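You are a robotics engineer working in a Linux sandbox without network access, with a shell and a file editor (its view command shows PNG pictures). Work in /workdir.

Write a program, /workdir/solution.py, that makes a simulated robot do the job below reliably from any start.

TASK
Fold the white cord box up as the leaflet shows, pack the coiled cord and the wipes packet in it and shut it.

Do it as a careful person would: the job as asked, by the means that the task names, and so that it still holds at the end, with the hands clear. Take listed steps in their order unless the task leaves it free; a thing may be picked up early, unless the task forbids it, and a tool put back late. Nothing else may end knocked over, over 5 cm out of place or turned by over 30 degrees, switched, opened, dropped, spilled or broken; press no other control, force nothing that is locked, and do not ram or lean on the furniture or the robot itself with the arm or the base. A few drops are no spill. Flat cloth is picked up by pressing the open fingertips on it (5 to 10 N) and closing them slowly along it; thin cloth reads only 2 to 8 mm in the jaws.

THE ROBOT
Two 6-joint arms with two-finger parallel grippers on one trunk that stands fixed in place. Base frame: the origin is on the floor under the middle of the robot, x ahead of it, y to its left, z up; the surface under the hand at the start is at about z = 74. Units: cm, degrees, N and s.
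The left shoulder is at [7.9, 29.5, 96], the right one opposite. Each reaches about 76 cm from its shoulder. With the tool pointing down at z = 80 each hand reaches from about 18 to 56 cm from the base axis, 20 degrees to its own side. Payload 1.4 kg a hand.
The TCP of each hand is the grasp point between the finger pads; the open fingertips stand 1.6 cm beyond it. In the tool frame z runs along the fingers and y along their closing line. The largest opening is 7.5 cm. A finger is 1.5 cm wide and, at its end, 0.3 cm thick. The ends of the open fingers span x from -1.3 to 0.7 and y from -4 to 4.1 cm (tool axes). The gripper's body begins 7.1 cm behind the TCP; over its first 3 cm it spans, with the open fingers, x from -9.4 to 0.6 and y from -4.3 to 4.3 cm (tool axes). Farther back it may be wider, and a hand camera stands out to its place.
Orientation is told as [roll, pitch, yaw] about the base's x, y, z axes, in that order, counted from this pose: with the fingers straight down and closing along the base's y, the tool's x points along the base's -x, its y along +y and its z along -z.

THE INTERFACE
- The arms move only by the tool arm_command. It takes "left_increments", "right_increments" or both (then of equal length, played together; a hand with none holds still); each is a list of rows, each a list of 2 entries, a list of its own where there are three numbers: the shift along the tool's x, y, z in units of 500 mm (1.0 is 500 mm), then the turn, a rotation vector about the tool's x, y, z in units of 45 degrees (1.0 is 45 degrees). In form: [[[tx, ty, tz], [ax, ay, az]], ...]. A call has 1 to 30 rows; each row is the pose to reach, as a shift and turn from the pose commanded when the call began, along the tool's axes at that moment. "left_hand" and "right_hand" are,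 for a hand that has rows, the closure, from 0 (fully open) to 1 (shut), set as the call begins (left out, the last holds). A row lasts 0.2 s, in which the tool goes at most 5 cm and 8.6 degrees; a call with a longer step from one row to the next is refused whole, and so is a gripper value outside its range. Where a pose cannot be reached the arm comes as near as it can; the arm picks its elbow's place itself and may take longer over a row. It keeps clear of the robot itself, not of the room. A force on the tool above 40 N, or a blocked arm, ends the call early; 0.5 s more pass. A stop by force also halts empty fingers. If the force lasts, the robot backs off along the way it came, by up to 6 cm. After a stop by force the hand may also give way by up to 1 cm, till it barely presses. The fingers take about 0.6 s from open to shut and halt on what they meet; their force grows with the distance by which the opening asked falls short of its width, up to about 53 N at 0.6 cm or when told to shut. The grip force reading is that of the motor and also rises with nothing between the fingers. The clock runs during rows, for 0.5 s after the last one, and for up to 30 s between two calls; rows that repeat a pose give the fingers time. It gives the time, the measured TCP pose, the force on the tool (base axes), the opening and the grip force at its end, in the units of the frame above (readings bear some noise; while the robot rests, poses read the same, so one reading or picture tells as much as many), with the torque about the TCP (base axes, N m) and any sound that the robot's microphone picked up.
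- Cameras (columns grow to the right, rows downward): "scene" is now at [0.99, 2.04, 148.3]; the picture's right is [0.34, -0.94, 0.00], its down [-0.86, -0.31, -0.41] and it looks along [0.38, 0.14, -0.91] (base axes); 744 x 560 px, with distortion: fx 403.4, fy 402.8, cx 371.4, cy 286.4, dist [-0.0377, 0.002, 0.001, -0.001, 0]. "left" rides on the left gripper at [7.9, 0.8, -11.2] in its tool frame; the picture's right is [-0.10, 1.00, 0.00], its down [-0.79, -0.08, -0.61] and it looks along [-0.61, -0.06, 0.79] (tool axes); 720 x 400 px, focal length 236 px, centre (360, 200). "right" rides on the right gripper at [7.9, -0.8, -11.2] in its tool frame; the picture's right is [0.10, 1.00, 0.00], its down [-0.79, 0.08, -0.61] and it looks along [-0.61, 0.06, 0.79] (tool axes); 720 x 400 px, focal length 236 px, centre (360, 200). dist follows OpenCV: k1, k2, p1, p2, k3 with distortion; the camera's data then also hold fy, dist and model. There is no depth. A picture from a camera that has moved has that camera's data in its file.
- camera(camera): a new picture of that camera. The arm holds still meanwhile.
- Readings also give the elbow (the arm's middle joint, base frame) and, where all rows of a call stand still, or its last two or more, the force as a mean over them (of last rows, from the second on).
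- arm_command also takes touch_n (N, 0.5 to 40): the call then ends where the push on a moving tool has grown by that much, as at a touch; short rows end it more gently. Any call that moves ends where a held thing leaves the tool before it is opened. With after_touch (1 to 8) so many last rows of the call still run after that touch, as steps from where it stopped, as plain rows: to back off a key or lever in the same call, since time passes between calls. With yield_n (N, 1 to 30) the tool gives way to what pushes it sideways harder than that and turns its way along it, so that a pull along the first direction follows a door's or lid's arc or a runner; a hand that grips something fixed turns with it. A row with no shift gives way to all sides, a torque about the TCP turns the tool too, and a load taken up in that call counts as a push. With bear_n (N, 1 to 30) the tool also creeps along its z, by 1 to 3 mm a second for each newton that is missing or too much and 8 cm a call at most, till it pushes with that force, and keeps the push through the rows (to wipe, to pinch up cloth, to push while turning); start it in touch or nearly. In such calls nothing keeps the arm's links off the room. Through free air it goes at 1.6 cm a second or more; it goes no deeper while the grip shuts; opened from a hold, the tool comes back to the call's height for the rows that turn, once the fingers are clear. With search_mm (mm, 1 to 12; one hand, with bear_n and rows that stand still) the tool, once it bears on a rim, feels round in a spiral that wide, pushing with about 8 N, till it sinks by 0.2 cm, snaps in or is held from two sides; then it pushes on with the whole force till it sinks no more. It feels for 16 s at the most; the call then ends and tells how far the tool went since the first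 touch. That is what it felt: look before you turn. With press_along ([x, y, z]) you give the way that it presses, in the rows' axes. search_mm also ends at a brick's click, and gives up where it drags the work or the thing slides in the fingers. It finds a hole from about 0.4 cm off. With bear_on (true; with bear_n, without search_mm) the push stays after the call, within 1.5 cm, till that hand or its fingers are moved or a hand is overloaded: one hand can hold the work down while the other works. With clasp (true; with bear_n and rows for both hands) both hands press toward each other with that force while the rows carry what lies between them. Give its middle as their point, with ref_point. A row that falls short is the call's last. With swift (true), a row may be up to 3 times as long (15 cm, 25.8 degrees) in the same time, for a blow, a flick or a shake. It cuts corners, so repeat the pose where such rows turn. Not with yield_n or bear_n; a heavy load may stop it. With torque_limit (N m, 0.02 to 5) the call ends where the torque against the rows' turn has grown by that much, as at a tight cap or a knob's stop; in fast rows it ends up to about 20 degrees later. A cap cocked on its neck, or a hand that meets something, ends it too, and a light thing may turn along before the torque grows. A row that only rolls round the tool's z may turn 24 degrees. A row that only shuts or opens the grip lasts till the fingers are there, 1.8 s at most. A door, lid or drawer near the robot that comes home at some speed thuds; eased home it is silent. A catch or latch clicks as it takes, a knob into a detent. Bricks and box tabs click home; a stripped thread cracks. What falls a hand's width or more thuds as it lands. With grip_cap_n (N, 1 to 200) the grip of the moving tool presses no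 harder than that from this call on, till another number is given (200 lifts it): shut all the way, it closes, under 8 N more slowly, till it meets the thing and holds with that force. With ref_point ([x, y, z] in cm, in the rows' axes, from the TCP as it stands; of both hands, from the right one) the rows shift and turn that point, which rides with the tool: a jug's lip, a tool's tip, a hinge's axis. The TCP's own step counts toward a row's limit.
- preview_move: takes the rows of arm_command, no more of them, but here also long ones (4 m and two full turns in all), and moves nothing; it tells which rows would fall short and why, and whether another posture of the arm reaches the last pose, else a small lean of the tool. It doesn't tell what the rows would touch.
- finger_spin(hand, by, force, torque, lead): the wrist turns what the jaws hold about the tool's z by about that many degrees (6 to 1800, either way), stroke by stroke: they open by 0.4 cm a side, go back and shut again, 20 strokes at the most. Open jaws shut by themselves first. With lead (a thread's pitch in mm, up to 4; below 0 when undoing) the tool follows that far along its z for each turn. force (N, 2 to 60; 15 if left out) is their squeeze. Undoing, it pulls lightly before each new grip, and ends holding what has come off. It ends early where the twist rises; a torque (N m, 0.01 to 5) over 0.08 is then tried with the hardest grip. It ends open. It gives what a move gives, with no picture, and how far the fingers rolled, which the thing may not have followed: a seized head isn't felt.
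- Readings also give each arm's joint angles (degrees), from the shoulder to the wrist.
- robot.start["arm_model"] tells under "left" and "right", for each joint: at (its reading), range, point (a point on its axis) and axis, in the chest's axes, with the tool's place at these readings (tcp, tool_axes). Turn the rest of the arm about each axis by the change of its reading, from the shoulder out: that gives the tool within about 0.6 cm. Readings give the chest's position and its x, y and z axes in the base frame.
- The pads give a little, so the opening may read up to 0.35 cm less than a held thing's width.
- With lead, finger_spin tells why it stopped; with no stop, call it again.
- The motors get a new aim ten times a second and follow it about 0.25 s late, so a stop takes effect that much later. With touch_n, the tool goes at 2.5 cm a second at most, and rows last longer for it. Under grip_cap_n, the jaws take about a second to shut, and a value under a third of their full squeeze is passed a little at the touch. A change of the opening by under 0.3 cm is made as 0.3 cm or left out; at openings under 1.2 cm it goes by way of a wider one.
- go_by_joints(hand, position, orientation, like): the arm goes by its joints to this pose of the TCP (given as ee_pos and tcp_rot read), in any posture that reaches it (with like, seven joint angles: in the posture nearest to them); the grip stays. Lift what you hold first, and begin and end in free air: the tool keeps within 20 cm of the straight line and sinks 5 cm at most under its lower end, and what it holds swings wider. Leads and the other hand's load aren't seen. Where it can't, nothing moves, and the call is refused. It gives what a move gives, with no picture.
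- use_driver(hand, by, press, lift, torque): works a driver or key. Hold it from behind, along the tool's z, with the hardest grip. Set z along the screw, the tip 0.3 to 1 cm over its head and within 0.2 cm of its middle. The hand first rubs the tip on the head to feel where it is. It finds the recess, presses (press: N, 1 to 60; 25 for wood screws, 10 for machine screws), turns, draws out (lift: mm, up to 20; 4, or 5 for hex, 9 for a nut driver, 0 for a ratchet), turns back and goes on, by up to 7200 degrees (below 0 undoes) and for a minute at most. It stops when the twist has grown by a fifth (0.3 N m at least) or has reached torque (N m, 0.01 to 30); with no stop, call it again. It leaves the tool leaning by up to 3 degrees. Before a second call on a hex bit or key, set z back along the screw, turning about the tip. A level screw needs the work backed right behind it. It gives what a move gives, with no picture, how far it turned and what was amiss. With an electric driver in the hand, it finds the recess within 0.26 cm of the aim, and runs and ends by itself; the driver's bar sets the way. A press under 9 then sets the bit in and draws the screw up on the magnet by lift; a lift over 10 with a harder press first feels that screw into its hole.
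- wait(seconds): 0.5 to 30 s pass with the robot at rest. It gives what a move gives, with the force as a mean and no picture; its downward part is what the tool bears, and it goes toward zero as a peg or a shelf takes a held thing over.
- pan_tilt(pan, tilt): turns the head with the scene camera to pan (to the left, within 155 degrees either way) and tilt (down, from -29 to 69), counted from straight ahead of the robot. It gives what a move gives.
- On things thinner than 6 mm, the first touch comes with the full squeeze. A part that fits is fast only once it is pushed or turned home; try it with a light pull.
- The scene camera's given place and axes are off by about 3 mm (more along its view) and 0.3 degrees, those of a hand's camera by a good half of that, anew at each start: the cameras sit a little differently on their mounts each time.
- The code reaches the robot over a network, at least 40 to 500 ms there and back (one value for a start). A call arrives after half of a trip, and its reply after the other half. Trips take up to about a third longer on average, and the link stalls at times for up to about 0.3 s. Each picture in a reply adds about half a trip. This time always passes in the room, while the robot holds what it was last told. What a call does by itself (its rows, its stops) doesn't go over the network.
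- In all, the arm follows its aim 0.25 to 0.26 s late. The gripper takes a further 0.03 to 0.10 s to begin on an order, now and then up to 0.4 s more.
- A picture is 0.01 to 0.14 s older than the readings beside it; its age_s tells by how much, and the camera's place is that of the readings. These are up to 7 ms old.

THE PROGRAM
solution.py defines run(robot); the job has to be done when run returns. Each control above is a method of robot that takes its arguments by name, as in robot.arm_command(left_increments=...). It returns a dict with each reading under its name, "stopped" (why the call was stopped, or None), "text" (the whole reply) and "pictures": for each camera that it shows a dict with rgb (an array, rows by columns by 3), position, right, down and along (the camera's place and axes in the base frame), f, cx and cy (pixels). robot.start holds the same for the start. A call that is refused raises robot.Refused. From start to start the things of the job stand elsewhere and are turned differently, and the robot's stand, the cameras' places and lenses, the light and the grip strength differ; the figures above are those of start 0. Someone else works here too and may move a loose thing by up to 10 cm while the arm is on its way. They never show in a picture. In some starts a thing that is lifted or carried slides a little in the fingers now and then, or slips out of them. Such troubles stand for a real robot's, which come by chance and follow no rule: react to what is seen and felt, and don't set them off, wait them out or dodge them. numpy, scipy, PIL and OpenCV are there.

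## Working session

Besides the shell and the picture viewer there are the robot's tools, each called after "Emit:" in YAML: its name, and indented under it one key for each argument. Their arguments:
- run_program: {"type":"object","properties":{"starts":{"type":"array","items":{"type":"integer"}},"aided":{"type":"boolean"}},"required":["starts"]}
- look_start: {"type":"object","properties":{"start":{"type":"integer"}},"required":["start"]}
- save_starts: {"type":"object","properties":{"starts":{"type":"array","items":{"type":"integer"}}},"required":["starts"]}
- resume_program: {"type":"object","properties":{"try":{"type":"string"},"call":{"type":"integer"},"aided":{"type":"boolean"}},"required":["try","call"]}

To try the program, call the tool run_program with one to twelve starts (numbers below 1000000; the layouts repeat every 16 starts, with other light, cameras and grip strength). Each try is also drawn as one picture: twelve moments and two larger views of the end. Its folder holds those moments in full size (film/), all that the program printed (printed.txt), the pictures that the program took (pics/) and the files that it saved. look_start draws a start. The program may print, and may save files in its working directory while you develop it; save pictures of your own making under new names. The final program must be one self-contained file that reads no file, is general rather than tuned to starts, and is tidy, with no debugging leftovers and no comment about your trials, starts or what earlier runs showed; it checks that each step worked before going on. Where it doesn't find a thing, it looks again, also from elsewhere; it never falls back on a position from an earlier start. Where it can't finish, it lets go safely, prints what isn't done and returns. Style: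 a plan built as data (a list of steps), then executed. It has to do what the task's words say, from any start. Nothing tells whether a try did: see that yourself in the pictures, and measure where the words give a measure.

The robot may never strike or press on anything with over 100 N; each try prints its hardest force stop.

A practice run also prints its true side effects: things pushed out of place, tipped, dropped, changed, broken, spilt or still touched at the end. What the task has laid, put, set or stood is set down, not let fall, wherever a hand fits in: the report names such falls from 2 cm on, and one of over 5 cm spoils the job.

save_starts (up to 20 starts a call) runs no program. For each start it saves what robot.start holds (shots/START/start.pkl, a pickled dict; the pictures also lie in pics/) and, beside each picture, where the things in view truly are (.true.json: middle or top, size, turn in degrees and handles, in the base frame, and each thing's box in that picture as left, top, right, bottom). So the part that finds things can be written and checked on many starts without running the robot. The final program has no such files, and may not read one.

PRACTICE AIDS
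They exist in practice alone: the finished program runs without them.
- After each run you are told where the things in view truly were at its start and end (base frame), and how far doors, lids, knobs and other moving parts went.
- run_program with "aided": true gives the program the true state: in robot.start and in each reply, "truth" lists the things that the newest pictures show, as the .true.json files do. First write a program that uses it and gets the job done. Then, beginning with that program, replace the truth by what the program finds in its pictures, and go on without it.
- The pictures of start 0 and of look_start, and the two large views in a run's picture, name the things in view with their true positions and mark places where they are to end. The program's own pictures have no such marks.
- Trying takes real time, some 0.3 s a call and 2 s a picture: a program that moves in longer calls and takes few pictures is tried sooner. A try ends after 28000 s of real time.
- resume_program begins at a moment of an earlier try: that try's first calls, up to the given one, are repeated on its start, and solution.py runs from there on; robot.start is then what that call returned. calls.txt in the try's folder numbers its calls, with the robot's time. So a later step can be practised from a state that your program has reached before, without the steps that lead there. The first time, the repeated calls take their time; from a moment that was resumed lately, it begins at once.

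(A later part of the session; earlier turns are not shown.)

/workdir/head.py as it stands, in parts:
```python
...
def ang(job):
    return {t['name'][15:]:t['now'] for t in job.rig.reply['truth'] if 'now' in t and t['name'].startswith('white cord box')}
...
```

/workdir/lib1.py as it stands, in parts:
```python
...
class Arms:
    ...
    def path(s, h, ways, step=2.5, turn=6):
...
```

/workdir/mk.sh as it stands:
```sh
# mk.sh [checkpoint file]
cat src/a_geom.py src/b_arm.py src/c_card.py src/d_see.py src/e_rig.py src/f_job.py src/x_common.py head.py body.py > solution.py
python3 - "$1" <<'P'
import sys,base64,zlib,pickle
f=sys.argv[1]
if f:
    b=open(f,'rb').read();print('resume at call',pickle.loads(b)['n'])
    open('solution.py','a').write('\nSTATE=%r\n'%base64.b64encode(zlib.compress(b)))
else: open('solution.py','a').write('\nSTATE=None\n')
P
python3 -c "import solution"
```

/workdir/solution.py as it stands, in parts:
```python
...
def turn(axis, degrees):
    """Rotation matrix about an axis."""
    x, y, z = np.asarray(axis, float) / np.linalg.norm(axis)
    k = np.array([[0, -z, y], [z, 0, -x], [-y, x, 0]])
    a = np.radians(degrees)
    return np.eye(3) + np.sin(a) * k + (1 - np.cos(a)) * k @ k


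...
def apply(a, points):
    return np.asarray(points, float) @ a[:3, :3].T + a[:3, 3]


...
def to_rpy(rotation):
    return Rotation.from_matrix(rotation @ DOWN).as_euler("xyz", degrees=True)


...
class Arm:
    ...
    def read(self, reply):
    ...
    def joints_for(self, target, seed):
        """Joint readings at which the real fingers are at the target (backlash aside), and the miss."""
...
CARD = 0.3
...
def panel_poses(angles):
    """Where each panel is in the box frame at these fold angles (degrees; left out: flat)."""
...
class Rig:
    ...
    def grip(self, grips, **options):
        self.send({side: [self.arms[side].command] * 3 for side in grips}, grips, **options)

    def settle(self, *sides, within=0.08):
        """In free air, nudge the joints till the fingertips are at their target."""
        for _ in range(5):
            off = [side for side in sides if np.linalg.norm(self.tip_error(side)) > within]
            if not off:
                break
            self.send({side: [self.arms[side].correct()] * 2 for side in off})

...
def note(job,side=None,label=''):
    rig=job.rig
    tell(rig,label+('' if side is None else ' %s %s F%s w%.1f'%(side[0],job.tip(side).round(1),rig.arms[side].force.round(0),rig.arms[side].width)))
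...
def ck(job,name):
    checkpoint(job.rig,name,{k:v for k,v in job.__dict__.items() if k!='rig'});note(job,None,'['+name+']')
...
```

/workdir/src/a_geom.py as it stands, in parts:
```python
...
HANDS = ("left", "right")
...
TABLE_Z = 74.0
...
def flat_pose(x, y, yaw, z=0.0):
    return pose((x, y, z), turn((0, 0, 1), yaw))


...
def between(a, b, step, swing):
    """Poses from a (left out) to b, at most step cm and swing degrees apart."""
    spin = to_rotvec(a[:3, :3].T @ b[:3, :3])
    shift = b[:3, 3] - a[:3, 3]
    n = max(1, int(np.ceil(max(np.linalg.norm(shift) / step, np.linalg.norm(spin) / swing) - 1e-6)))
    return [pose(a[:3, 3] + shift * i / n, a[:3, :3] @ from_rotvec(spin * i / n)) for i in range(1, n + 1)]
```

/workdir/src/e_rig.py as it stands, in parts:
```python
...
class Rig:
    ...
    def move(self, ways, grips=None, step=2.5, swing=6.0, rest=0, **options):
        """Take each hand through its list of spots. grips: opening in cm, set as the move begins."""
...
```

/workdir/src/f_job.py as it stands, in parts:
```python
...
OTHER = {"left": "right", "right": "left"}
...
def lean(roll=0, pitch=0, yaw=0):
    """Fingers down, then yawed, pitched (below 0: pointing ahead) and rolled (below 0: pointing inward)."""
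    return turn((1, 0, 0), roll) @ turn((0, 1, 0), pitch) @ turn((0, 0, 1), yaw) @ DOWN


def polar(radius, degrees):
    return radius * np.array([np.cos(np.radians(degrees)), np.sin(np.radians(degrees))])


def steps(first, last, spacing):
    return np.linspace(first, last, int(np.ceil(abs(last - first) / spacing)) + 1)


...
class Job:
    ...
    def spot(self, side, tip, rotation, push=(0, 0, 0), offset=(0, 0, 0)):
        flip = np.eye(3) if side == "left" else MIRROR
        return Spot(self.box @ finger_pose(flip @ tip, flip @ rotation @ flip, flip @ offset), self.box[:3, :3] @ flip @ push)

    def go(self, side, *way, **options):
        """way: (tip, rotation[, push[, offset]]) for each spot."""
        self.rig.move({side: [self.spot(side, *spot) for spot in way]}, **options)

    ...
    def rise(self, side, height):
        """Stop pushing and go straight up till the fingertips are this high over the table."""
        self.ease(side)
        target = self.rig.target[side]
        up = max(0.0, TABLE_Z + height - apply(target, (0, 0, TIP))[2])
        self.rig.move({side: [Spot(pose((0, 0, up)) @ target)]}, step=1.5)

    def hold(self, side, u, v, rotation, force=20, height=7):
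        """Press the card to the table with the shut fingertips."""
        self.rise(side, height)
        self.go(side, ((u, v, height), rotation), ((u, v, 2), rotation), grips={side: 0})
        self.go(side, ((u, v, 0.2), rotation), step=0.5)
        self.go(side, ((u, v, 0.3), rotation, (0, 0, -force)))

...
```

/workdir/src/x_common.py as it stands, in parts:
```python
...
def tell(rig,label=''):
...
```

```bash
cd /workdir; cat src/f_job.py src/x_common.py
```

```text
# ---------------------------------------------------------------- the job
# Moves are written for the left hand, in the box frame; for the right hand they are mirrored.

OTHER = {"left": "right", "right": "left"}
MIRROR = np.diag([1.0, -1.0, 1.0])
FAR_CORNER = (-0.6, -0.17, 0)               # of the shut fingertips, in tool axes


def lean(roll=0, pitch=0, yaw=0):
    """Fingers down, then yawed, pitched (below 0: pointing ahead) and rolled (below 0: pointing inward)."""
    return turn((1, 0, 0), roll) @ turn((0, 1, 0), pitch) @ turn((0, 0, 1), yaw) @ DOWN


def polar(radius, degrees):
    return radius * np.array([np.cos(np.radians(degrees)), np.sin(np.radians(degrees))])


def steps(first, last, spacing):
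    return np.linspace(first, last, int(np.ceil(abs(last - first) / spacing)) + 1)


def finger_corners(depth, opening=0.0):
    """Corners of the last depth cm of the fingers, from the middle of their tips, in tool axes."""
    return np.array([(x, s * (opening / 2 + 0.17 + 0.185 * h), -h)
                     for h in (0, depth) for x in (0.65, -0.6 - h) for s in (1, -1)])


class Job:
    def __init__(self, rig):
        self.rig = rig
        self.box = None
        self.angles = {}

    # ------------------------------------------------------------ moving

    def spot(self, side, tip, rotation, push=(0, 0, 0), offset=(0, 0, 0)):
        flip = np.eye(3) if side == "left" else MIRROR
        return Spot(self.box @ finger_pose(flip @ tip, flip @ rotation @ flip, flip @ offset), self.box[:3, :3] @ flip @ push)

    def go(self, side, *way, **options):
        """way: (tip, rotation[, push[, offset]]) for each spot."""
        self.rig.move({side: [self.spot(side, *spot) for spot in way]}, **options)

    def tip(self, side, offset=(0, 0, 0)):
        """Where the fingertips are, in the hand's own (mirrored) box frame."""
        flip = np.eye(3) if side == "left" else MIRROR
        return flip @ apply(inverse(self.box) @ self.rig.arms[side].true_pose(), flip @ offset + (0, 0, TIP))

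    def ease(self, side):
        self.rig.move({side: [Spot(self.rig.target[side])]})

    def rise(self, side, height):
        """Stop pushing and go straight up till the fingertips are this high over the table."""
        self.ease(side)
        target = self.rig.target[side]
        up = max(0.0, TABLE_Z + height - apply(target, (0, 0, TIP))[2])
        self.rig.move({side: [Spot(pose((0, 0, up)) @ target)]}, step=1.5)

    def hold(self, side, u, v, rotation, force=20, height=7):
        """Press the card to the table with the shut fingertips."""
        self.rise(side, height)
        self.go(side, ((u, v, height), rotation), ((u, v, 2), rotation), grips={side: 0})
        self.go(side, ((u, v, 0.2), rotation), step=0.5)
        self.go(side, ((u, v, 0.3), rotation, (0, 0, -force)))

    # ------------------------------------------------------------ folding

    def pry_side(self, side):
        """Lift the side's cut edge by friction, and turn a fingertip in under it."""
        u, v, push = 4.0, 13.1, (0, -8, 0)
        slant = turn((0, 0, 1), -20)
        self.rise(side, 7)
        self.go(side, ((u, v + 1.5, 7), slant @ DOWN, (0, 0, 0), FAR_CORNER),
                ((u, v + 1, 2), slant @ DOWN, (0, 0, 0), FAR_CORNER), grips={side: 0})
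        self.rig.settle(side, within=0.2)
        self.go(side, ((u, v + 0.6, 0), slant @ DOWN, (0, 0, -2), FAR_CORNER),
                ((u, v, 0), slant @ DOWN, (0, -8, -2), FAR_CORNER),
                ((u, v, 2), slant @ DOWN, push, FAR_CORNER), step=0.4)
        note(self, side)
        self.go(side, ((u, v, 2), slant @ lean(0, -30), push, FAR_CORNER),
                ((u, v, 2), slant @ lean(-36, -30), push, FAR_CORNER),
                ((u, v, 2), lean(-36, -30), push, FAR_CORNER),
                ((u, v, 2), lean(-50, -30), push, FAR_CORNER), swing=3)
        note(self, side)
        self.go(side, ((u - 2, v - 0.5, 1.8), lean(-56, -25), (0, -6, 0), FAR_CORNER),
                ((u - 5, v - 1.5, 1.3), lean(-60, -10), (0, -4, 0), FAR_CORNER),
                ((0, v - 2.3, 1.0), lean(-60), (0, -3, 0)),
                ((1, v - 2.3, 1.0), lean(-60)), step=0.4, swing=3)
        note(self, side)

    def fold_side(self, side):
        other = OTHER[side]
        if other + " side" in self.angles:
            self.hold(other, 4.0, 7.5, lean(), 14)
        else:
            self.hold(other, 4.5, 12.8, lean(-10), 14)
        self.pry_side(side)
        self.hold(other, 0, 2, lean(-20))
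        self.locate()
        note(self, side)

        def at(angle, force):
            v, w = polar(3.3, angle) + polar(0.45, angle - 90)
            return (0, 8.42 + v, max(0.15 + w, 0.3)), lean(-55 + angle / 15), (0, *polar(force, angle + 90))
        self.go(side, *[at(angle, 5) for angle in steps(15, 145, 10)], step=0.6)
        note(self, side)
        self.rig.robot.wait(seconds=15)
        self.go(side, *[at(angle, 0) for angle in steps(135, 55, 10)], step=0.8)
        self.angles[side + " side"] = 80
        self.rise(side, 7)

    def fold_ear(self, side, end, opening):
        """Sweep an ear round with the inner finger, and squeeze it toward its side, for it springs half way back."""
        name = "left %s ear" % end
        ahead = 1 if end == "back" else -1
        inner = np.array([0, -3.85, 0])

        def at(angle, force, gap=0.0):
            rotation = lean(-np.clip(18 - angle / 5, 0, 18), -10 if end == "back" else 0)
            panel = panel_poses({"left side": 86, name: angle})[name]
            out = -panel[:3, 2]
            corners = finger_corners(2.0) @ rotation.T
            lead = corners[np.argsort(corners @ out)[:2]].mean(axis=0) if angle > 20 else corners[:2].mean(axis=0)
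            touch = apply(panel, (ahead * 10.5, 10.7, 0)) - lead * (1, 1, 0)
            touch += out * (gap - ((touch + corners - panel[:3, 3]) @ out).min())
            return (*touch[:2], 2.2), rotation, -force * out * (1, 1, 0), inner
        self.rise(side, 7)
        tip, rotation, _, _ = at(0, 0, 1.2)
        self.go(side, ((*tip[:2], 7), rotation, (0, 0, 0), inner), (tip, rotation, (0, 0, 0), inner), grips={side: 7.5})
        for first in (0, 30, 60, 90):
            self.go(side, *[at(angle, 4) for angle in steps(first, first + 30, 10)], step=0.7)
            note(self, side, str(np.round(at(first + 30, 0)[0], 1)) + str(self.tip(side, inner).round(1)))
        tip, rotation, _, _ = at(135, 0)
        self.go(side, ((tip[0], 8.6, 2.2), rotation), step=0.5)
        note(self, side)
        self.go(side, ((tip[0], 8.55 - opening / 2, 2.2), rotation), grips={side: opening}, step=0.3, rest=3)
        self.rig.robot.wait(seconds=5)
        note(self, side)
        self.go(side, ((tip[0], 8.0, 2.2), rotation), grips={side: 7.5}, rest=3)
        self.rise(side, 7)
        self.angles["%s %s ear" % (side, end)] = 85
        note(self, side)

    def fold_ears(self, side):
        self.hold(OTHER[side], 0, 4.5, lean(-15))
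        self.locate()
        self.fold_ear(side, "front", 2.0)
        self.fold_ear(side, "back", 1.0)

import pickle, time
np.set_printoptions(precision=2, suppress=True, linewidth=200)
SHORT={'left side':'Ls','right side':'Rs','left front ear':'Lf','right front ear':'Rf','left back ear':'Lb','right back ear':'Rb','front wall':'F','wall top':'T','inner wall':'I','back wall':'B','lid':'D','left lid wing':'Lw','right lid wing':'Rw','lid flap':'P'}
def truth_box(truth):
    T={t['name'][15:]:t for t in truth if t['name'].startswith('white cord box')}
    a=[];b=[]
    for n,p in (('left side',(0,8.42)),('right side',(0,-8.42)),('front wall',(-6.27,0)),('back wall',(6.23,0))):
        if n in T: a.append(p);b.append(T[n]['pivot'][:2])
    a.append((0,0));b.append(T['']['centre'][:2])
    a=np.array(a);b=np.array(b);A=a-a.mean(0);B=b-b.mean(0)
    yaw=np.degrees(np.arctan2((A[:,0]*B[:,1]-A[:,1]*B[:,0]).sum(),(A*B).sum()))
    c=b.mean(0)-turn((0,0,1),yaw)[:2,:2]@a.mean(0)
    return c[0],c[1],yaw
def tell(rig,label=''):
    tr=rig.reply.get('truth')
    s=label
    if tr:
        T={t['name'][15:]:t for t in tr if t['name'].startswith('white cord box')}
        s+=' | '+' '.join('%s%.1f'%(SHORT[n],T[n]['now']) for n in SHORT if n in T and abs(T[n]['now'])>0.25)
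        if '' in T: s+=' | %.1f %.1f %.1f y%.1f t%s'%(*T['']['centre'],truth_box(tr)[2],T['']['tilt'])
    snd=[l for l in rig.reply['text'].split('\n') if 'sound' in l or 'heard' in l]
    print(s,*snd)
def hand(rig,side,box):
    a=rig.arms[side]
    return '%s tip %s err %s F %s w %.2f'%(side[0],apply(inverse(box)@a.true_pose(),(0,0,TIP)),box[:3,:3].T@rig.tip_error(side),a.force.round(0),a.width)
def calibrate(rig,robot):
    rig.move({s:[Spot(pose((30,35*SIGN[s],100),DOWN))] for s in HANDS},{s:7.5 for s in HANDS},step=4)
    rig.take(robot.pan_tilt(pan=3,tilt=60))
    rig.view('scene');rig.take(robot.wait(seconds=0.5))
    x,y,yaw=truth_box(rig.reply['truth']); box=flat_pose(x,y,yaw,TABLE_Z)
    pts=apply(box,rim_points({}))
    for side in HANDS:
        s=SIGN[side]
        for i,(tip,o) in enumerate((((2,6,9),(0,0,0)),((6,10,4),(-35,0,0)),((-3,9,4),(-25,-10,-40)),((2,2,4),(-20,0,30)),((-4,3,4),(-10,-15,0)),((9,6,4),(-10,-20,-20)))):
            rig.move({side:[Spot(box@finger_pose((tip[0],s*tip[1],tip[2]),rpy(s*o[0],o[1],s*o[2])))]},step=4)
            print(side,rig.sight(side,pts,coarse=i<1))
        print(rig.arms[side].error)
        rig.move({side:[Spot(box@finger_pose((0,s*16,12),DOWN))]},{side:0},step=4)
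    rig.view('scene')
    return box
def save_state(rig,box):
    pickle.dump((rig.arms,rig.target,box),open('state.pkl','wb'))
class Counted:
    def __init__(s,robot,n=0): s.r=robot;s.n=n;s.start=robot.start;s.Refused=robot.Refused
    def __getattr__(s,k):
        f=getattr(s.r,k)
        def g(**kw):
            s.n+=1
            return f(**kw)
        return g
def checkpoint(rig,name,extra):
    rig.take(rig.robot.wait(seconds=0.5))
    st=dict(arms={s:a.__dict__ for s,a in rig.arms.items()},target=rig.target,extra=extra,n=rig.robot.n)
    pickle.dump(st,open('ck_%s.pkl'%name,'wb'))
def restore(robot):
    import base64,zlib
    st=pickle.loads(zlib.decompress(base64.b64decode(STATE)))
    rig=Rig.__new__(Rig);rig.robot=Counted(robot,st['n']);rig.arms={};rig.target=st['target'];rig.reply=robot.start
    for s,d in st['arms'].items():
        rig.arms[s]=Arm.__new__(Arm);rig.arms[s].push=np.zeros(3);rig.arms[s].__dict__.update(d)
    return rig,st['extra']
```

Emit:
resume_program:
  try: "028_start4"
  call: 71
  aided: true

```text
start 4: the program ran to its end; ended at 294 s after 95 calls; force stops 0; side effects: cord box is still touched; picture: runs/029_start4/film.png
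truly, at the start (base frame, cm): white cord box middle [37.6, 4.7, 74.1], turned -91.0 degrees; coiled cord middle [48.0, 26.0, 74.8], turned 103.0 degrees; white cord box inside top [37.8, 4.7, 74.3], turned -91.0 degrees; wipes packet middle [33.4, -21.0, 74.8], turned 142.0 degrees; white cord box right front ear middle [28.6, -6.0, 74.1], turned to -0.0 degrees (shut 90.0, open 0.0); white cord box right side middle [37.5, -6.1, 74.1], turned to -0.0 degrees (shut 90.0, open 0.0); white cord box right back ear middle [46.0, -6.1, 74.1], turned to 0.0 degrees (shut 90.0, open 0.0); white cord box front wall middle [29.0, 4.8, 74.1], turned to -0.0 degrees (shut 90.0, open 0.0); white cord box left front ear middle [28.9, 15.5, 74.1], turned to -0.0 degrees (shut 90.0, open 0.0); white cord box wall top middle [26.3, 4.8, 74.1], turned to -0.0 degrees (shut 90.0, open 0.0); white cord box inner wall middle [23.6, 4.8, 74.1], turned to 0.0 degrees (shut 90.0, open 0.0); white cord box left side middle [37.7, 15.5, 74.1], turned to -0.0 degrees (shut 90.0, open 0.0); white cord box back wall middle [46.2, 4.6, 74.1], turned to -0.0 degrees (shut 90.0, open 0.0); white cord box right lid wing middle [54.5, -5.2, 74.1], turned to 0.0 degrees (shut 90.0, open 0.0); white cord box left back ear middle [46.3, 15.3, 74.1], turned to 0.0 degrees (shut 90.0, open 0.0); white cord box lid middle [54.3, 4.5, 74.1], turned to -0.0 degrees (shut 90.0, open 0.0)
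truly, at the end (base frame, cm): white cord box middle [36.6, 5.2, 74.1], turned -92.0 degrees; coiled cord middle [48.2, 22.2, 74.8], turned 102.0 degrees; white cord box inside top [36.8, 5.2, 74.3], turned -92.0 degrees; wipes packet middle [33.4, -21.0, 74.8], turned 142.0 degrees; white cord box right side middle [36.3, -3.7, 76.5], turned to 76.9 degrees (shut 90.0, open 0.0); white cord box right back ear middle [42.1, -1.3, 77.0], turned to 95.2 degrees (shut 90.0, open 0.0); white cord box left back ear middle [42.4, 11.5, 77.1], turned to 97.9 degrees (shut 90.0, open 0.0); white cord box left side middle [36.9, 14.2, 76.4], turned to 75.4 degrees (shut 90.0, open 0.0); white cord box right front ear middle [27.5, -3.1, 76.5], turned to 5.8 degrees (shut 90.0, open 0.0); white cord box front wall middle [28.0, 5.5, 74.2], turned to 0.5 degrees (shut 90.0, open 0.0); white cord box back wall middle [45.2, 5.0, 74.1], turned to 0.1 degrees (shut 90.0, open 0.0); white cord box wall top middle [25.3, 5.6, 74.2], turned to -0.1 degrees (shut 90.0, open 0.0); white cord box left front ear middle [28.1, 14.3, 76.5], turned to 4.9 degrees (shut 90.0, open 0.0); white cord box inner wall middle [22.6, 5.7, 74.2], turned to 0.5 degrees (shut 90.0, open 0.0); white cord box left lid wing middle [53.9, 14.4, 74.2], turned to 0.9 degrees (shut 90.0, open 0.0); white cord box lid middle [53.3, 4.7, 74.2], turned to 0.1 degrees (shut 90.0, open 0.0)
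truly, parts that move: white cord box right front ear turns from 90 (shut) to 0 (open) degrees: -0 at the start, -9 to 18.7 on the way, 5.8 at the end; white cord box right side turns from 90 (shut) to 0 (open) degrees: -0 at the start, -0.2 to 138.8 on the way, 76.9 at the end; white cord box right back ear turns from 90 (shut) to 0 (open) degrees: 0 at the start, -9 to 168.8 on the way, 95.2 at the end; white cord box front wall turns from 90 (shut) to 0 (open) degrees: -0 at the start, -8 to 0.5 on the way, 0.5 at the end; white cord box left front ear turns from 90 (shut) to 0 (open) degrees: -0 at the start, -8.4 to 19.2 on the way, 4.9 at the end; white cord box wall top turns from 90 (shut) to 0 (open) degrees: -0 at the start, -0.5 to 2.9 on the way, -0.1 at the end; white cord box inner wall turns from 90 (shut) to 0 (open) degrees: 0 at the start, 0 to 3.1 on the way, 0.5 at the end; white cord box left side turns from 90 (shut) to 0 (open) degrees: -0 at the start, -0 to 138.5 on the way, 75.4 at the end
1.8 I0.7 Rw0.3 | 36.6 5.3 74.1 y-1.8 t0
 r [3.7 8.2 2.1] F[-6. -6.  0.] w1.0 | Ls79.6 Rs85.3 Lf-0.9 Rf5.7 Lb-0.9 Rb168.8 I0.7 Rw0.3 | 36.6 5.3 74.1 y-1.8 t0
 r [4.  7.9 6.8] F[-1. -1. -4.] w7.5 | Ls79.6 Rs76.9 Lf-0.9 Rf5.7 Lb-0.9 Rb99.6 I0.7 Rw0.3 | 36.6 5.3 74.1 y-1.8 t0
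[re] | Ls79.6 Rs76.9 Lf-0.9 Rf5.7 Lb-0.9 Rb98.7 I0.7 Rw0.3 | 36.6 5.3 74.1 y-1.8 t0
[-12.9   6.5   2.2][-10.    6.8   2.6] l [-10.   10.6   1.8] F[6. 8. 2.] w7.4 | Ls99.7 Rs76.9 Lf18.4 Rf5.7 Lb-0.9 Rb97.4 F-1.5 I1.0 B0.5 Rw0.3 | 36.6 5.3 74.2 y-1.6 t0
[-11.2   4.7   2.2][-10.    6.3   2.4] l [-10.   10.2   2.2] F[-5. 14. 10.] w7.4 | Ls110.8 Rs76.9 Lf19.1 Rf5.7 Lb-0.9 Rb97.4 F-6.3 T2.4 I2.3 B1.9 Rw0.3 | 36.6 5.3 74.3 y-1.6 t2
[-8.7  4.   2.2][-10.    6.5   2.5] l [-9.9 10.3  2.9] F[-9. 11.  9.] w7.4 | Ls114.8 Rs76.9 Lf19.2 Rf5.7 Lb-1.9 Rb97.4 F-8.0 T2.9 I3.1 B2.3 Rw0.3 | 36.6 5.3 74.4 y-1.8 t2
[-6.5  4.4  2.2][-10.    7.4   2.8] l [-9.8 11.2  3.1] F[-14.   5.   9.] w7.4 | Ls106.5 Rs76.9 Lf18.2 Rf5.7 Lb-1.4 Rb97.4 F-4.3 T1.8 I2.0 B1.3 Rw0.3 | 36.6 5.3 74.3 y-1.8 t1
 l [-10.   11.2   3.2] F[-11.   5.  10.] w7.4 | Ls104.4 Rs76.9 Lf18.1 Rf5.7 Lb-1.4 Rb97.4 F-3.4 T1.5 I2.0 B1.1 Rw0.3 | 36.6 5.3 74.2 y-2.0 t1
 l [-7.6  9.2  2.4] F[-6.  7.  3.] w2.0 | Ls104.3 Rs76.9 Lf7.4 Rf5.7 Lb-1.4 Rb97.0 T-0.5 I0.7 Rw0.3 | 36.6 5.3 74.2 y-2.0 t0
 l [-4.9  8.6  7. ] F[-0.  1. -4.] w7.5 | Ls82.5 Rs76.9 Lf4.8 Rf5.7 Lb-1.3 Rb97.0 I0.5 Rw0.3 | 36.6 5.3 74.1 y-1.8 t0
[10.9  6.7  2.2][10.9  6.3  3.8] l [10.9 10.   2.9] F[-3.  6.  2.] w7.5 | Ls95.1 Rs76.9 Lf4.8 Rf5.8 Lb23.7 Rb97.0 I0.5 Lw1.0 | 36.6 5.3 74.1 y-1.8 t0
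[9.4 5.1 2.2][10.6  6.3  3. ] l [10.5 10.1  2.7] F[10.  6.  2.] w7.5 | Ls95.7 Rs76.9 Lf4.8 Rf5.8 Lb24.1 Rb96.7 I0.5 B-0.3 D0.3 Lw1.0 | 36.6 5.3 74.2 y-1.8 t0
[7.  4.  2.2][10.5  6.2  3.1] l [10.2 10.1  3.3] F[14.  5.  1.] w7.5 | Ls98.0 Rs77.0 Lf4.8 Rf5.8 Lb24.6 Rb95.3 F0.5 I0.5 B-1.6 D1.2 Lw1.0 | 36.6 5.3 74.2 y-1.8 t0
[4.7 4.1 2.2][3.4 5.5 2.1] l [3.4 9.3 2.2] F[ 3. -1.  1.] w7.5 | Ls85.5 Rs77.0 Lf4.8 Rf5.8 Lb142.6 Rb95.3 F0.5 I0.5 Lw1.0 | 36.6 5.3 74.1 y-1.8 t0
 l [3.7 9.  2.2] F[ 5. -4. -2.] w7.5 | Ls77.6 Rs77.0 Lf4.8 Rf5.8 Lb134.5 Rb95.3 F0.5 I0.5 Lw1.0 | 36.6 5.3 74.1 y-1.8 t0
 l [3.9 8.1 2.2] F[-5.  4.  1.] w1.0 | Ls86.4 Rs77.0 Lf4.8 Rf5.8 Lb167.8 Rb95.2 F0.5 I0.5 Lw0.9 | 36.6 5.3 74.1 y-1.8 t0
 l [4.  7.9 6.8] F[-1.  1. -4.] w7.5 | Ls75.4 Rs76.9 Lf4.9 Rf5.8 Lb98.2 Rb95.2 F0.5 I0.5 Lw0.9 | 36.6 5.2 74.1 y-1.8 t0
[le] | Ls75.4 Rs76.9 Lf4.9 Rf5.8 Lb97.9 Rb95.2 F0.5 I0.5 Lw0.9 | 36.6 5.2 74.1 y-1.8 t0
```

View /workdir/runs/029_start4/film.png

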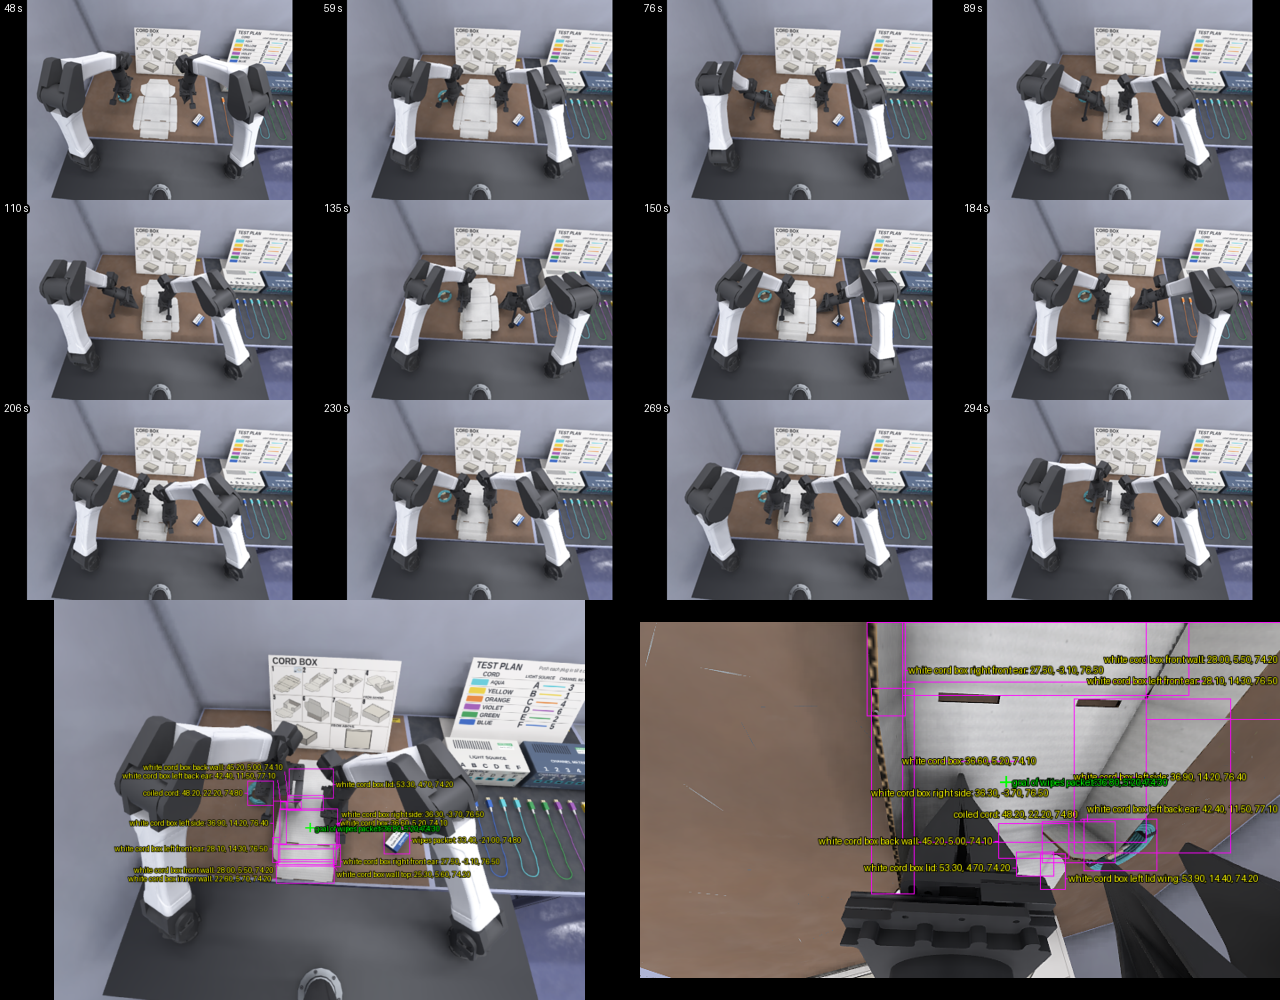

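```bash
cd /workdir; cat runs/029_start4/printed.txt | head -40; ls runs/029_start4 runs/029_start4/film
```

```text
 r [ 3.7 13.1  1.6] F[ 0. -7. -4.] w0.0 | Ls81.0 Rs5.0 Lf-1.0 Lb-1.0 Rb0.8 B1.2 Rw0.4 | 37.1 3.8 74.6 y2.1 t3
 r [ 3.3 12.3  1.9] F[ 3. -3.  3.] w0.0 | Ls81.0 Rs5.5 Lf-1.0 Lb-1.0 Rb0.8 F0.3 B1.8 Lw0.6 Rw0.4 | 37.1 3.9 74.9 y2.4 t5
 r [ 0.  11.8  0.3] F[-8. -4.  5.] w0.0 | Ls79.6 Rs3.2 Lf-1.0 Lb-1.0 Rb0.8 F0.4 B0.4 Lw1.1 Rw0.4 | 36.2 4.7 74.3 y-3.3 t1
 r [ 2.2 12.7  0.5] F[-4. -1.  3.] w0.0 | Ls79.6 Rs10.7 Lf-1.0 Lb-1.0 Rb0.8 F0.3 Rw0.3 | 36.6 5.2 74.1 y-2.0 t0
 r [-0.1  5.9  2.6] F[-7. -8.  9.] w0.0 | Ls79.6 Rs136.1 Lf-1.0 Rf-2.3 Lb-1.0 Rb-2.3 Rw0.3 | 36.6 5.2 74.1 y-1.9 t0
[rs] | Ls79.6 Rs82.5 Lf-1.0 Rf-0.9 Lb-1.0 Rb-0.8 Rw0.3 | 36.6 5.3 74.1 y-1.8 t0
[-12.9   6.5   2.2][-10.3   6.9   2.4] r [-10.3  10.7   1.7] F[ 8. -5.  0.] w7.4 | Ls79.6 Rs99.7 Lf-1.0 Rf18.2 Lb-1.0 Rb-0.8 F-1.5 I1.0 B0.5 Lw1.0 | 36.6 5.3 74.2 y-1.8 t0
[-11.2   4.7   2.2][-10.3   6.5   2.3] r [-10.3  10.3   2.2] F[ -6. -14.   7.] w7.4 | Ls79.6 Rs110.5 Lf-1.0 Rf18.7 Lb-1.0 Rb-0.8 F-6.0 T2.2 I2.3 B1.8 Lw1.0 | 36.5 5.3 74.3 y-1.8 t2
[-8.7  4.   2.2][-10.    6.9   2.6] r [-9.9 10.7  2.9] F[-11. -10.   6.] w7.4 | Ls79.6 Rs113.3 Lf-0.9 Rf18.6 Lb-1.0 Rb-1.4 F-7.1 T2.4 I2.8 B2.1 Lw1.0 | 36.5 5.3 74.4 y-1.8 t2
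[-6.5  4.4  2.2][-10.2   8.    2.8] r [-9.9 11.8  3.2] F[-14.  -6.   7.] w7.5 | Ls79.6 Rs101.1 Lf-0.9 Rf17.7 Lb-1.0 Rb-1.4 F-2.0 T0.9 I1.8 B0.7 Lw1.0 | 36.6 5.3 74.2 y-1.8 t1
 r [-10.   11.8   3.3] F[-12.  -7.   7.] w7.5 | Ls79.6 Rs100.0 Lf-0.9 Rf17.7 Lb-1.0 Rb-1.4 F-1.6 T0.6 I1.8 B0.5 Lw1.0 | 36.6 5.3 74.2 y-1.8 t0
 r [-8.4  9.3  2.7] F[-8. -8.  5.] w2.0 | Ls79.6 Rs104.4 Lf-0.9 Rf6.7 Lb-1.0 Rb-1.4 T-0.4 I0.6 Lw1.0 | 36.6 5.3 74.1 y-2.0 t0
 r [-5.2  8.4  7.3] F[-0.  0. -2.] w7.5 | Ls79.6 Rs83.2 Lf-0.9 Rf5.7 Lb-1.0 Rb-1.3 I0.7 Lw1.0 | 36.6 5.3 74.1 y-2.0 t0
[10.9  6.7  2.2][9.7 5.  2.7] r [9.8 8.7 1.7] F[-8. -5.  1.] w7.5 | Ls79.6 Rs90.5 Lf-0.9 Rf5.7 Lb-0.9 Rb48.7 I0.7 Rw0.3 | 36.6 5.3 74.1 y-2.0 t0
[9.4 5.1 2.2][8.2 4.1 2.5] r [8.2 7.9 2. ] F[-6. -7.  4.] w7.5 | Ls79.6 Rs92.2 Lf-0.9 Rf5.7 Lb-0.9 Rb72.4 I0.7 Rw0.3 | 36.6 5.3 74.1 y-2.0 t0
[7.  4.  2.2][4.4 4.1 2. ] r [4.4 7.9 2.1] F[ 7.  3. -2.] w7.5 | Ls79.6 Rs88.6 Lf-0.9 Rf5.7 Lb-0.9 Rb121.7 I0.7 Rw0.3 | 36.6 5.3 74.1 y-2.0 t0
[4.7 4.1 2.2][2.  5.8 1.3] r [2.1 9.6 1.6] F[ 7.  5. -2.] w7.5 | Ls79.6 Rs82.1 Lf-0.9 Rf5.7 Lb-0.9 Rb153.7 I0.7 Rw0.3 | 36.6 5.3 74.1 y-2.0 t0
 r [3.5 8.6 2.2] F[ 7.  4. -2.] w7.5 | Ls79.6 Rs76.7 Lf-0.9 Rf5.7 Lb-0.9 Rb131.8 I0.7 Rw0.3 | 36.6 5.3 74.1 y-1.8 t0
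 r [3.7 8.2 2.1] F[-6. -6.  0.] w1.0 | Ls79.6 Rs85.3 Lf-0.9 Rf5.7 Lb-0.9 Rb168.8 I0.7 Rw0.3 | 36.6 5.3 74.1 y-1.8 t0
 r [4.  7.9 6.8] F[-1. -1. -4.] w7.5 | Ls79.6 Rs76.9 Lf-0.9 Rf5.7 Lb-0.9 Rb99.6 I0.7 Rw0.3 | 36.6 5.3 74.1 y-1.8 t0
[re] | Ls79.6 Rs76.9 Lf-0.9 Rf5.7 Lb-0.9 Rb98.7 I0.7 Rw0.3 | 36.6 5.3 74.1 y-1.8 t0
[-12.9   6.5   2.2][-10.    6.8   2.6] l [-10.   10.6   1.8] F[6. 8. 2.] w7.4 | Ls99.7 Rs76.9 Lf18.4 Rf5.7 Lb-0.9 Rb97.4 F-1.5 I1.0 B0.5 Rw0.3 | 36.6 5.3 74.2 y-1.6 t0
[-11.2   4.7   2.2][-10.    6.3   2.4] l [-10.   10.2   2.2] F[-5. 14. 10.] w7.4 | Ls110.8 Rs76.9 Lf19.1 Rf5.7 Lb-0.9 Rb97.4 F-6.3 T2.4 I2.3 B1.9 Rw0.3 | 36.6 5.3 74.3 y-1.6 t2
[-8.7  4.   2.2][-10.    6.5   2.5] l [-9.9 10.3  2.9] F[-9. 11.  9.] w7.4 | Ls114.8 Rs76.9 Lf19.2 Rf5.7 Lb-1.9 Rb97.4 F-8.0 T2.9 I3.1 B2.3 Rw0.3 | 36.6 5.3 74.4 y-1.8 t2
[-6.5  4.4  2.2][-10.    7.4   2.8] l [-9.8 11.2  3.1] F[-14.   5.   9.] w7.4 | Ls106.5 Rs76.9 Lf18.2 Rf5.7 Lb-1.4 Rb97.4 F-4.3 T1.8 I2.0 B1.3 Rw0.3 | 36.6 5.3 74.3 y-1.8 t1
 l [-10.   11.2   3.2] F[-11.   5.  10.] w7.4 | Ls104.4 Rs76.9 Lf18.1 Rf5.7 Lb-1.4 Rb97.4 F-3.4 T1.5 I2.0 B1.1 Rw0.3 | 36.6 5.3 74.2 y-2.0 t1
 l [-7.6  9.2  2.4] F[-6.  7.  3.] w2.0 | Ls104.3 Rs76.9 Lf7.4 Rf5.7 Lb-1.4 Rb97.0 T-0.5 I0.7 Rw0.3 | 36.6 5.3 74.2 y-2.0 t0
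 l [-4.9  8.6  7. ] F[-0.  1. -4.] w7.5 | Ls82.5 Rs76.9 Lf4.8 Rf5.7 Lb-1.3 Rb97.0 I0.5 Rw0.3 | 36.6 5.3 74.1 y-1.8 t0
[10.9  6.7  2.2][10.9  6.3  3.8] l [10.9 10.   2.9] F[-3.  6.  2.] w7.5 | Ls95.1 Rs76.9 Lf4.8 Rf5.8 Lb23.7 Rb97.0 I0.5 Lw1.0 | 36.6 5.3 74.1 y-1.8 t0
[9.4 5.1 2.2][10.6  6.3  3. ] l [10.5 10.1  2.7] F[10.  6.  2.] w7.5 | Ls95.7 Rs76.9 Lf4.8 Rf5.8 Lb24.1 Rb96.7 I0.5 B-0.3 D0.3 Lw1.0 | 36.6 5.3 74.2 y-1.8 t0
[7.  4.  2.2][10.5  6.2  3.1] l [10.2 10.1  3.3] F[14.  5.  1.] w7.5 | Ls98.0 Rs77.0 Lf4.8 Rf5.8 Lb24.6 Rb95.3 F0.5 I0.5 B-1.6 D1.2 Lw1.0 | 36.6 5.3 74.2 y-1.8 t0
[4.7 4.1 2.2][3.4 5.5 2.1] l [3.4 9.3 2.2] F[ 3. -1.  1.] w7.5 | Ls85.5 Rs77.0 Lf4.8 Rf5.8 Lb142.6 Rb95.3 F0.5 I0.5 Lw1.0 | 36.6 5.3 74.1 y-1.8 t0
 l [3.7 9.  2.2] F[ 5. -4. -2.] w7.5 | Ls77.6 Rs77.0 Lf4.8 Rf5.8 Lb134.5 Rb95.3 F0.5 I0.5 Lw1.0 | 36.6 5.3 74.1 y-1.8 t0
 l [3.9 8.1 2.2] F[-5.  4.  1.] w1.0 | Ls86.4 Rs77.0 Lf4.8 Rf5.8 Lb167.8 Rb95.2 F0.5 I0.5 Lw0.9 | 36.6 5.3 74.1 y-1.8 t0
 l [4.  7.9 6.8] F[-1.  1. -4.] w7.5 | Ls75.4 Rs76.9 Lf4.9 Rf5.8 Lb98.2 Rb95.2 F0.5 I0.5 Lw0.9 | 36.6 5.2 74.1 y-1.8 t0
[le] | Ls75.4 Rs76.9 Lf4.9 Rf5.8 Lb97.9 Rb95.2 F0.5 I0.5 Lw0.9 | 36.6 5.2 74.1 y-1.8 t0
runs/029_start4:
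calls.txt
ck_le.pkl
ck_re.pkl
ck_rs.pkl
film
film.png
pics
printed.txt
solution.py

runs/029_start4/film:
00_48s.png
01_59s.png
02_76s.png
03_89s.png
04_110s.png
05_135s.png
06_150s.png
07_184s.png
08_206s.png
09_230s.png
10_269s.png
11_294s.png
```

```bash
cd /workdir; python3 - <<'P'
s=open('src/f_job.py').read()
i=s.index('    def fold_ear(self')
s=s[:i]+'''    def reachable(self, side, *spot):
        arm = self.rig.arms[side]
        return arm.joints_for(self.spot(side, *spot).pose, arm.aim)[1] < 0.1

    def fold_ear(self, side, end):
        """Pinch an ear and turn it far round, for it springs half way back."""
        name = "left %s ear" % end
        ahead = 1 if end == "back" else -1

        def at(angle, above=0.0):
            panel = panel_poses({"left side": 86, name: angle})[name]
            radial, up = ahead * panel[:3, 0], panel[:3, 1]
            rotation = np.c_[-radial, np.cross(up, radial), -up]
            if end == "back":
                rotation = rotation @ turn((0, 1, 0), np.clip((angle - 100) / 4, 0, 15))
            return apply(panel, (ahead * 10.1, 10.1, CARD / 2)) + (0, 0, above), rotation
        self.rise(side, 7)
        self.go(side, ((ahead * 6, 9, 8), lean(yaw=-90 if end == "front" else 0)), grips={side: 6})
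        first = next(angle for angle in range(0, 45, 3) if self.reachable(side, *at(angle)) and self.reachable(side, *at(angle, 6)))
        self.go(side, at(first, 6), at(first))
        self.rig.settle(side, within=0.2)
        self.rig.grip({side: 0}, grip_cap_n=20)
        note(self, side, 'pinched %d' % first)
        self.go(side, *[at(angle) for angle in steps(first, 120, 8)])
        note(self, side)
        last = next(angle for angle in range(165, 120, -3) if self.reachable(side, *at(angle)))
        self.go(side, *[at(angle) for angle in steps(120, last, 8)])
        self.rig.robot.wait(seconds=10)
        note(self, side, 'last %d' % last)
        self.go(side, *[at(angle) for angle in steps(last, 92, 8)])
        self.rig.grip({side: 2.5})
        self.rise(side, 8)
        self.angles["%s %s ear" % (side, end)] = 90
        note(self, side)

    def fold_ears(self, side):
        self.hold(OTHER[side], 0, 4.5, lean(-28))
        self.locate()
        self.fold_ear(side, "back")
        self.fold_ear(side, "front")
'''
open('src/f_job.py','w').write(s)
P
cat > body.py <<'P'
def exp(job):
    job.fold_ears('right');ck(job,'re')
    job.fold_ears('left');ck(job,'le')
P
sh mk.sh runs/029_start4/ck_rs.pkl
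python3 - <<'P'
import sys;sys.path.insert(0,'/workdir')
from solution import *
for end in('back','front'):
  name = "left %s ear" % end; ahead = 1 if end == "back" else -1
  for angle in (0,90,160):
    panel = panel_poses({"left side": 86, name: angle})[name]
    radial, up = ahead * panel[:3, 0], panel[:3, 1]
    r = np.c_[-radial, np.cross(up, radial), -up]
    r2=r@turn((0,1,0),15)
    print(end,angle,np.linalg.det(r),to_rpy(r),apply(panel, (ahead * 10.1, 10.1, CARD / 2)),radial,-r2[:,2])
P
```

```text
resume at call 98
back 0 0.9999999999999999 [-4.  0.  0.] [10.1   8.54  1.83] [1. 0. 0.] [0.26 0.07 0.96]
back 90 0.9999999999999998 [  0.  -4. -90.] [5.9  4.35 2.12] [ 0.   -1.    0.07] [ 0.   -0.19  0.98]
back 160 1.0 [   3.76   -1.37 -160.04] [1.95 7.1  1.93] [-0.94 -0.34  0.02] [-0.24 -0.02  0.97]
front 0 0.9999999999999999 [  4.   0. 180.] [-10.1    8.54   1.83] [-1. -0. -0.] [-0.26  0.07  0.96]
front 90 0.9999999999999998 [  0.  -4. -90.] [-5.92  4.37  2.12] [-0.   -1.    0.07] [-0.   -0.19  0.98]
front 160 1.0 [ -3.76  -1.37 -19.96] [-1.99  7.11  1.93] [ 0.94 -0.34  0.02] [ 0.24 -0.02  0.97]
```

Emit:
resume_program:
  try: "029_start4"
  call: 98
  aided: true

```text
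start 4: the program ran to its end; ended at 235 s after 27 calls; force stops 0; side effects: cord box is still touched; picture: runs/030_start4/film.png
truly, at the start (base frame, cm): white cord box middle [37.6, 4.7, 74.1], turned -91.0 degrees; coiled cord middle [48.0, 26.0, 74.8], turned 103.0 degrees; white cord box inside top [37.8, 4.7, 74.3], turned -91.0 degrees; wipes packet middle [33.4, -21.0, 74.8], turned 142.0 degrees; white cord box right front ear middle [28.6, -6.0, 74.1], turned to -0.0 degrees (shut 90.0, open 0.0); white cord box right side middle [37.5, -6.1, 74.1], turned to -0.0 degrees (shut 90.0, open 0.0); white cord box right back ear middle [46.0, -6.1, 74.1], turned to 0.0 degrees (shut 90.0, open 0.0); white cord box front wall middle [29.0, 4.8, 74.1], turned to -0.0 degrees (shut 90.0, open 0.0); white cord box left front ear middle [28.9, 15.5, 74.1], turned to -0.0 degrees (shut 90.0, open 0.0); white cord box wall top middle [26.3, 4.8, 74.1], turned to -0.0 degrees (shut 90.0, open 0.0); white cord box inner wall middle [23.6, 4.8, 74.1], turned to 0.0 degrees (shut 90.0, open 0.0); white cord box left side middle [37.7, 15.5, 74.1], turned to -0.0 degrees (shut 90.0, open 0.0); white cord box back wall middle [46.2, 4.6, 74.1], turned to -0.0 degrees (shut 90.0, open 0.0); white cord box right lid wing middle [54.5, -5.2, 74.1], turned to 0.0 degrees (shut 90.0, open 0.0); white cord box left back ear middle [46.3, 15.3, 74.1], turned to 0.0 degrees (shut 90.0, open 0.0); white cord box lid middle [54.3, 4.5, 74.1], turned to -0.0 degrees (shut 90.0, open 0.0)
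truly, at the end (base frame, cm): white cord box middle [36.5, 5.3, 74.1], turned -92.0 degrees; coiled cord middle [48.0, 26.0, 74.8], turned 103.0 degrees; white cord box inside top [36.7, 5.3, 74.3], turned -92.0 degrees; wipes packet middle [33.4, -21.0, 74.8], turned 142.0 degrees; white cord box left side middle [36.8, 14.3, 76.4], turned to 75.8 degrees (shut 90.0, open 0.0); white cord box right front ear middle [27.4, -3.4, 76.4], turned to -0.9 degrees (shut 90.0, open 0.0); white cord box left front ear middle [28.0, 14.6, 76.4], turned to -0.9 degrees (shut 90.0, open 0.0); white cord box left back ear middle [45.4, 14.0, 76.4], turned to -0.9 degrees (shut 90.0, open 0.0); white cord box front wall middle [27.9, 5.6, 74.2], turned to 0.1 degrees (shut 90.0, open 0.0); white cord box back wall middle [45.1, 5.0, 74.1], turned to 0.1 degrees (shut 90.0, open 0.0); white cord box wall top middle [25.2, 5.7, 74.2], turned to -0.0 degrees (shut 90.0, open 0.0); white cord box right side middle [36.2, -3.6, 76.5], turned to 77.1 degrees (shut 90.0, open 0.0); white cord box inner wall middle [22.6, 5.8, 74.2], turned to -0.0 degrees (shut 90.0, open 0.0); white cord box right back ear middle [42.1, -1.3, 77.0], turned to 92.5 degrees (shut 90.0, open 0.0); white cord box left lid wing middle [53.8, 14.4, 74.2], turned to 1.0 degrees (shut 90.0, open 0.0); white cord box lid middle [53.2, 4.7, 74.2], turned to -0.1 degrees (shut 90.0, open 0.0)
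truly, parts that move: white cord box right front ear turns from 90 (shut) to 0 (open) degrees: -0 at the start, -9 to 0.2 on the way, -0.9 at the end; white cord box right side turns from 90 (shut) to 0 (open) degrees: -0 at the start, -0 to 138.8 on the way, 77.1 at the end; white cord box right back ear turns from 90 (shut) to 0 (open) degrees: 0 at the start, -9 to 164.6 on the way, 92.5 at the end; white cord box front wall turns from 90 (shut) to 0 (open) degrees: -0 at the start, -0 to 0.4 on the way, 0.1 at the end; white cord box left front ear turns from 90 (shut) to 0 (open) degrees: -0 at the start, -1 to -0 on the way, -0.9 at the end; white cord box wall top turns from 90 (shut) to 0 (open) degrees: -0 at the start, -0 to -0 on the way, -0 at the end; white cord box inner wall turns from 90 (shut) to 0 (open) degrees: 0 at the start, 0 to 0 on the way, -0 at the end; white cord box left side turns from 90 (shut) to 0 (open) degrees: -0 at the start, -0 to 82.4 on the way, 75.8 at the end
pinched 0 r [10.2  8.6  2.2] F[-6. -2.  0.] w0.2 | Ls75.8 Rs85.4 Lf-0.9 Rf-0.9 Lb-1.0 Rw0.3 | 36.6 5.3 74.1 y-1.8 t0
 r [4.3 5.1 2. ] F[ 9.  6. -2.] w0.3 | Ls75.8 Rs91.5 Lf-0.9 Rf-0.9 Lb-1.0 Rb120.8 Rw0.3 | 36.5 5.3 74.1 y-1.8 t0
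last 165 r [2.7 7.7 2.3] F[ 5.  4. -1.] w0.2 | Ls75.8 Rs85.8 Lf-0.9 Rf-0.9 Lb-1.0 Rb163.8 Rw0.3 | 36.5 5.3 74.1 y-2.0 t0
 r [6.  4.4 7.8] F[-0. -1. -3.] w2.4 | Ls75.8 Rs77.1 Lf-0.9 Rf-0.9 Lb-0.9 Rb92.5 Rw0.3 | 36.5 5.3 74.1 y-2.0 t0
FAIL a move was cut short: right hand out of reach, approached as far as the arm can: row 17 (row 17: the arm would meet the robot's body; short by 0.6 cm and 0.0 degrees)
 | Ls75.8 Rs77.1 Lf-0.9 Rf-0.9 Lb-0.9 Rb92.5 Lw1.0 | 36.5 5.3 74.1 y-2.0 t0
```

```bash
cd /workdir; python3 - <<'P'
s=open('src/f_job.py').read()
s=s.replace('''    def tip(self, side''','''    def go_both(self, *way, **options):
        self.rig.move({side: [self.spot(side, *spot) for spot in way] for side in HANDS}, **options)

    def tip(self, side''')
open('src/f_job.py','w').write(s)
P
cat > body.py <<'P'
def nb(job,l=''):
    tell(job.rig,l+' '.join('%s F%s'%(job.tip(s).round(1),job.rig.arms[s].force.round(0)) for s in HANDS))
def exp(job):
    rig=job.rig
    job.locate()
    u,v=4.0,13.1
    R=lean(-5)
    job.go_both(((u,v+1,7),R),((u,v+1,1.5),R),grips={s:0 for s in HANDS})
    rig.settle(*HANDS,within=0.2)
    job.go_both(((u,v+0.8,0),R,(0,0,-2)),((u,v+0.17,0),R,(0,-8,-2)),step=0.4);nb(job)
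    job.go_both(((u,v+0.17,1.2),R,(0,-8,0)),step=0.4);nb(job)
    a=job.box;b=flat_pose(33,0,0,TABLE_Z)
    ways={s:[] for s in HANDS}
    for p in between(a,b,0.8,2):
        job.box=p
        for s in HANDS: ways[s].append(job.spot(s,(u,v+0.17,1.2),R,(0,-8,0)))
    rig.move(ways);nb(job)
    ck(job,'carried')
    job.go_both(((u,v+0.17,2),R,(0,-8,0)),step=0.4);nb(job)
    for N in (12,16,20):
        job.go_both(((u,v+0.17,2),R,(0,-N,0)),step=0.4,rest=2);nb(job,str(N))
        if ang(job)['left side']>12: break
    for th in (30,45,60,75,90):
        e=polar(4.7,th);f=-polar(8,th)+polar(2,th+90)
        job.go_both(((u,8.42+e[0]+0.17,0.1+e[1]),R,(0,*f)),step=0.4);nb(job,str(th))
P
sh mk.sh runs/009_start4/ck_cal.pkl
```

```text
resume at call 44
```

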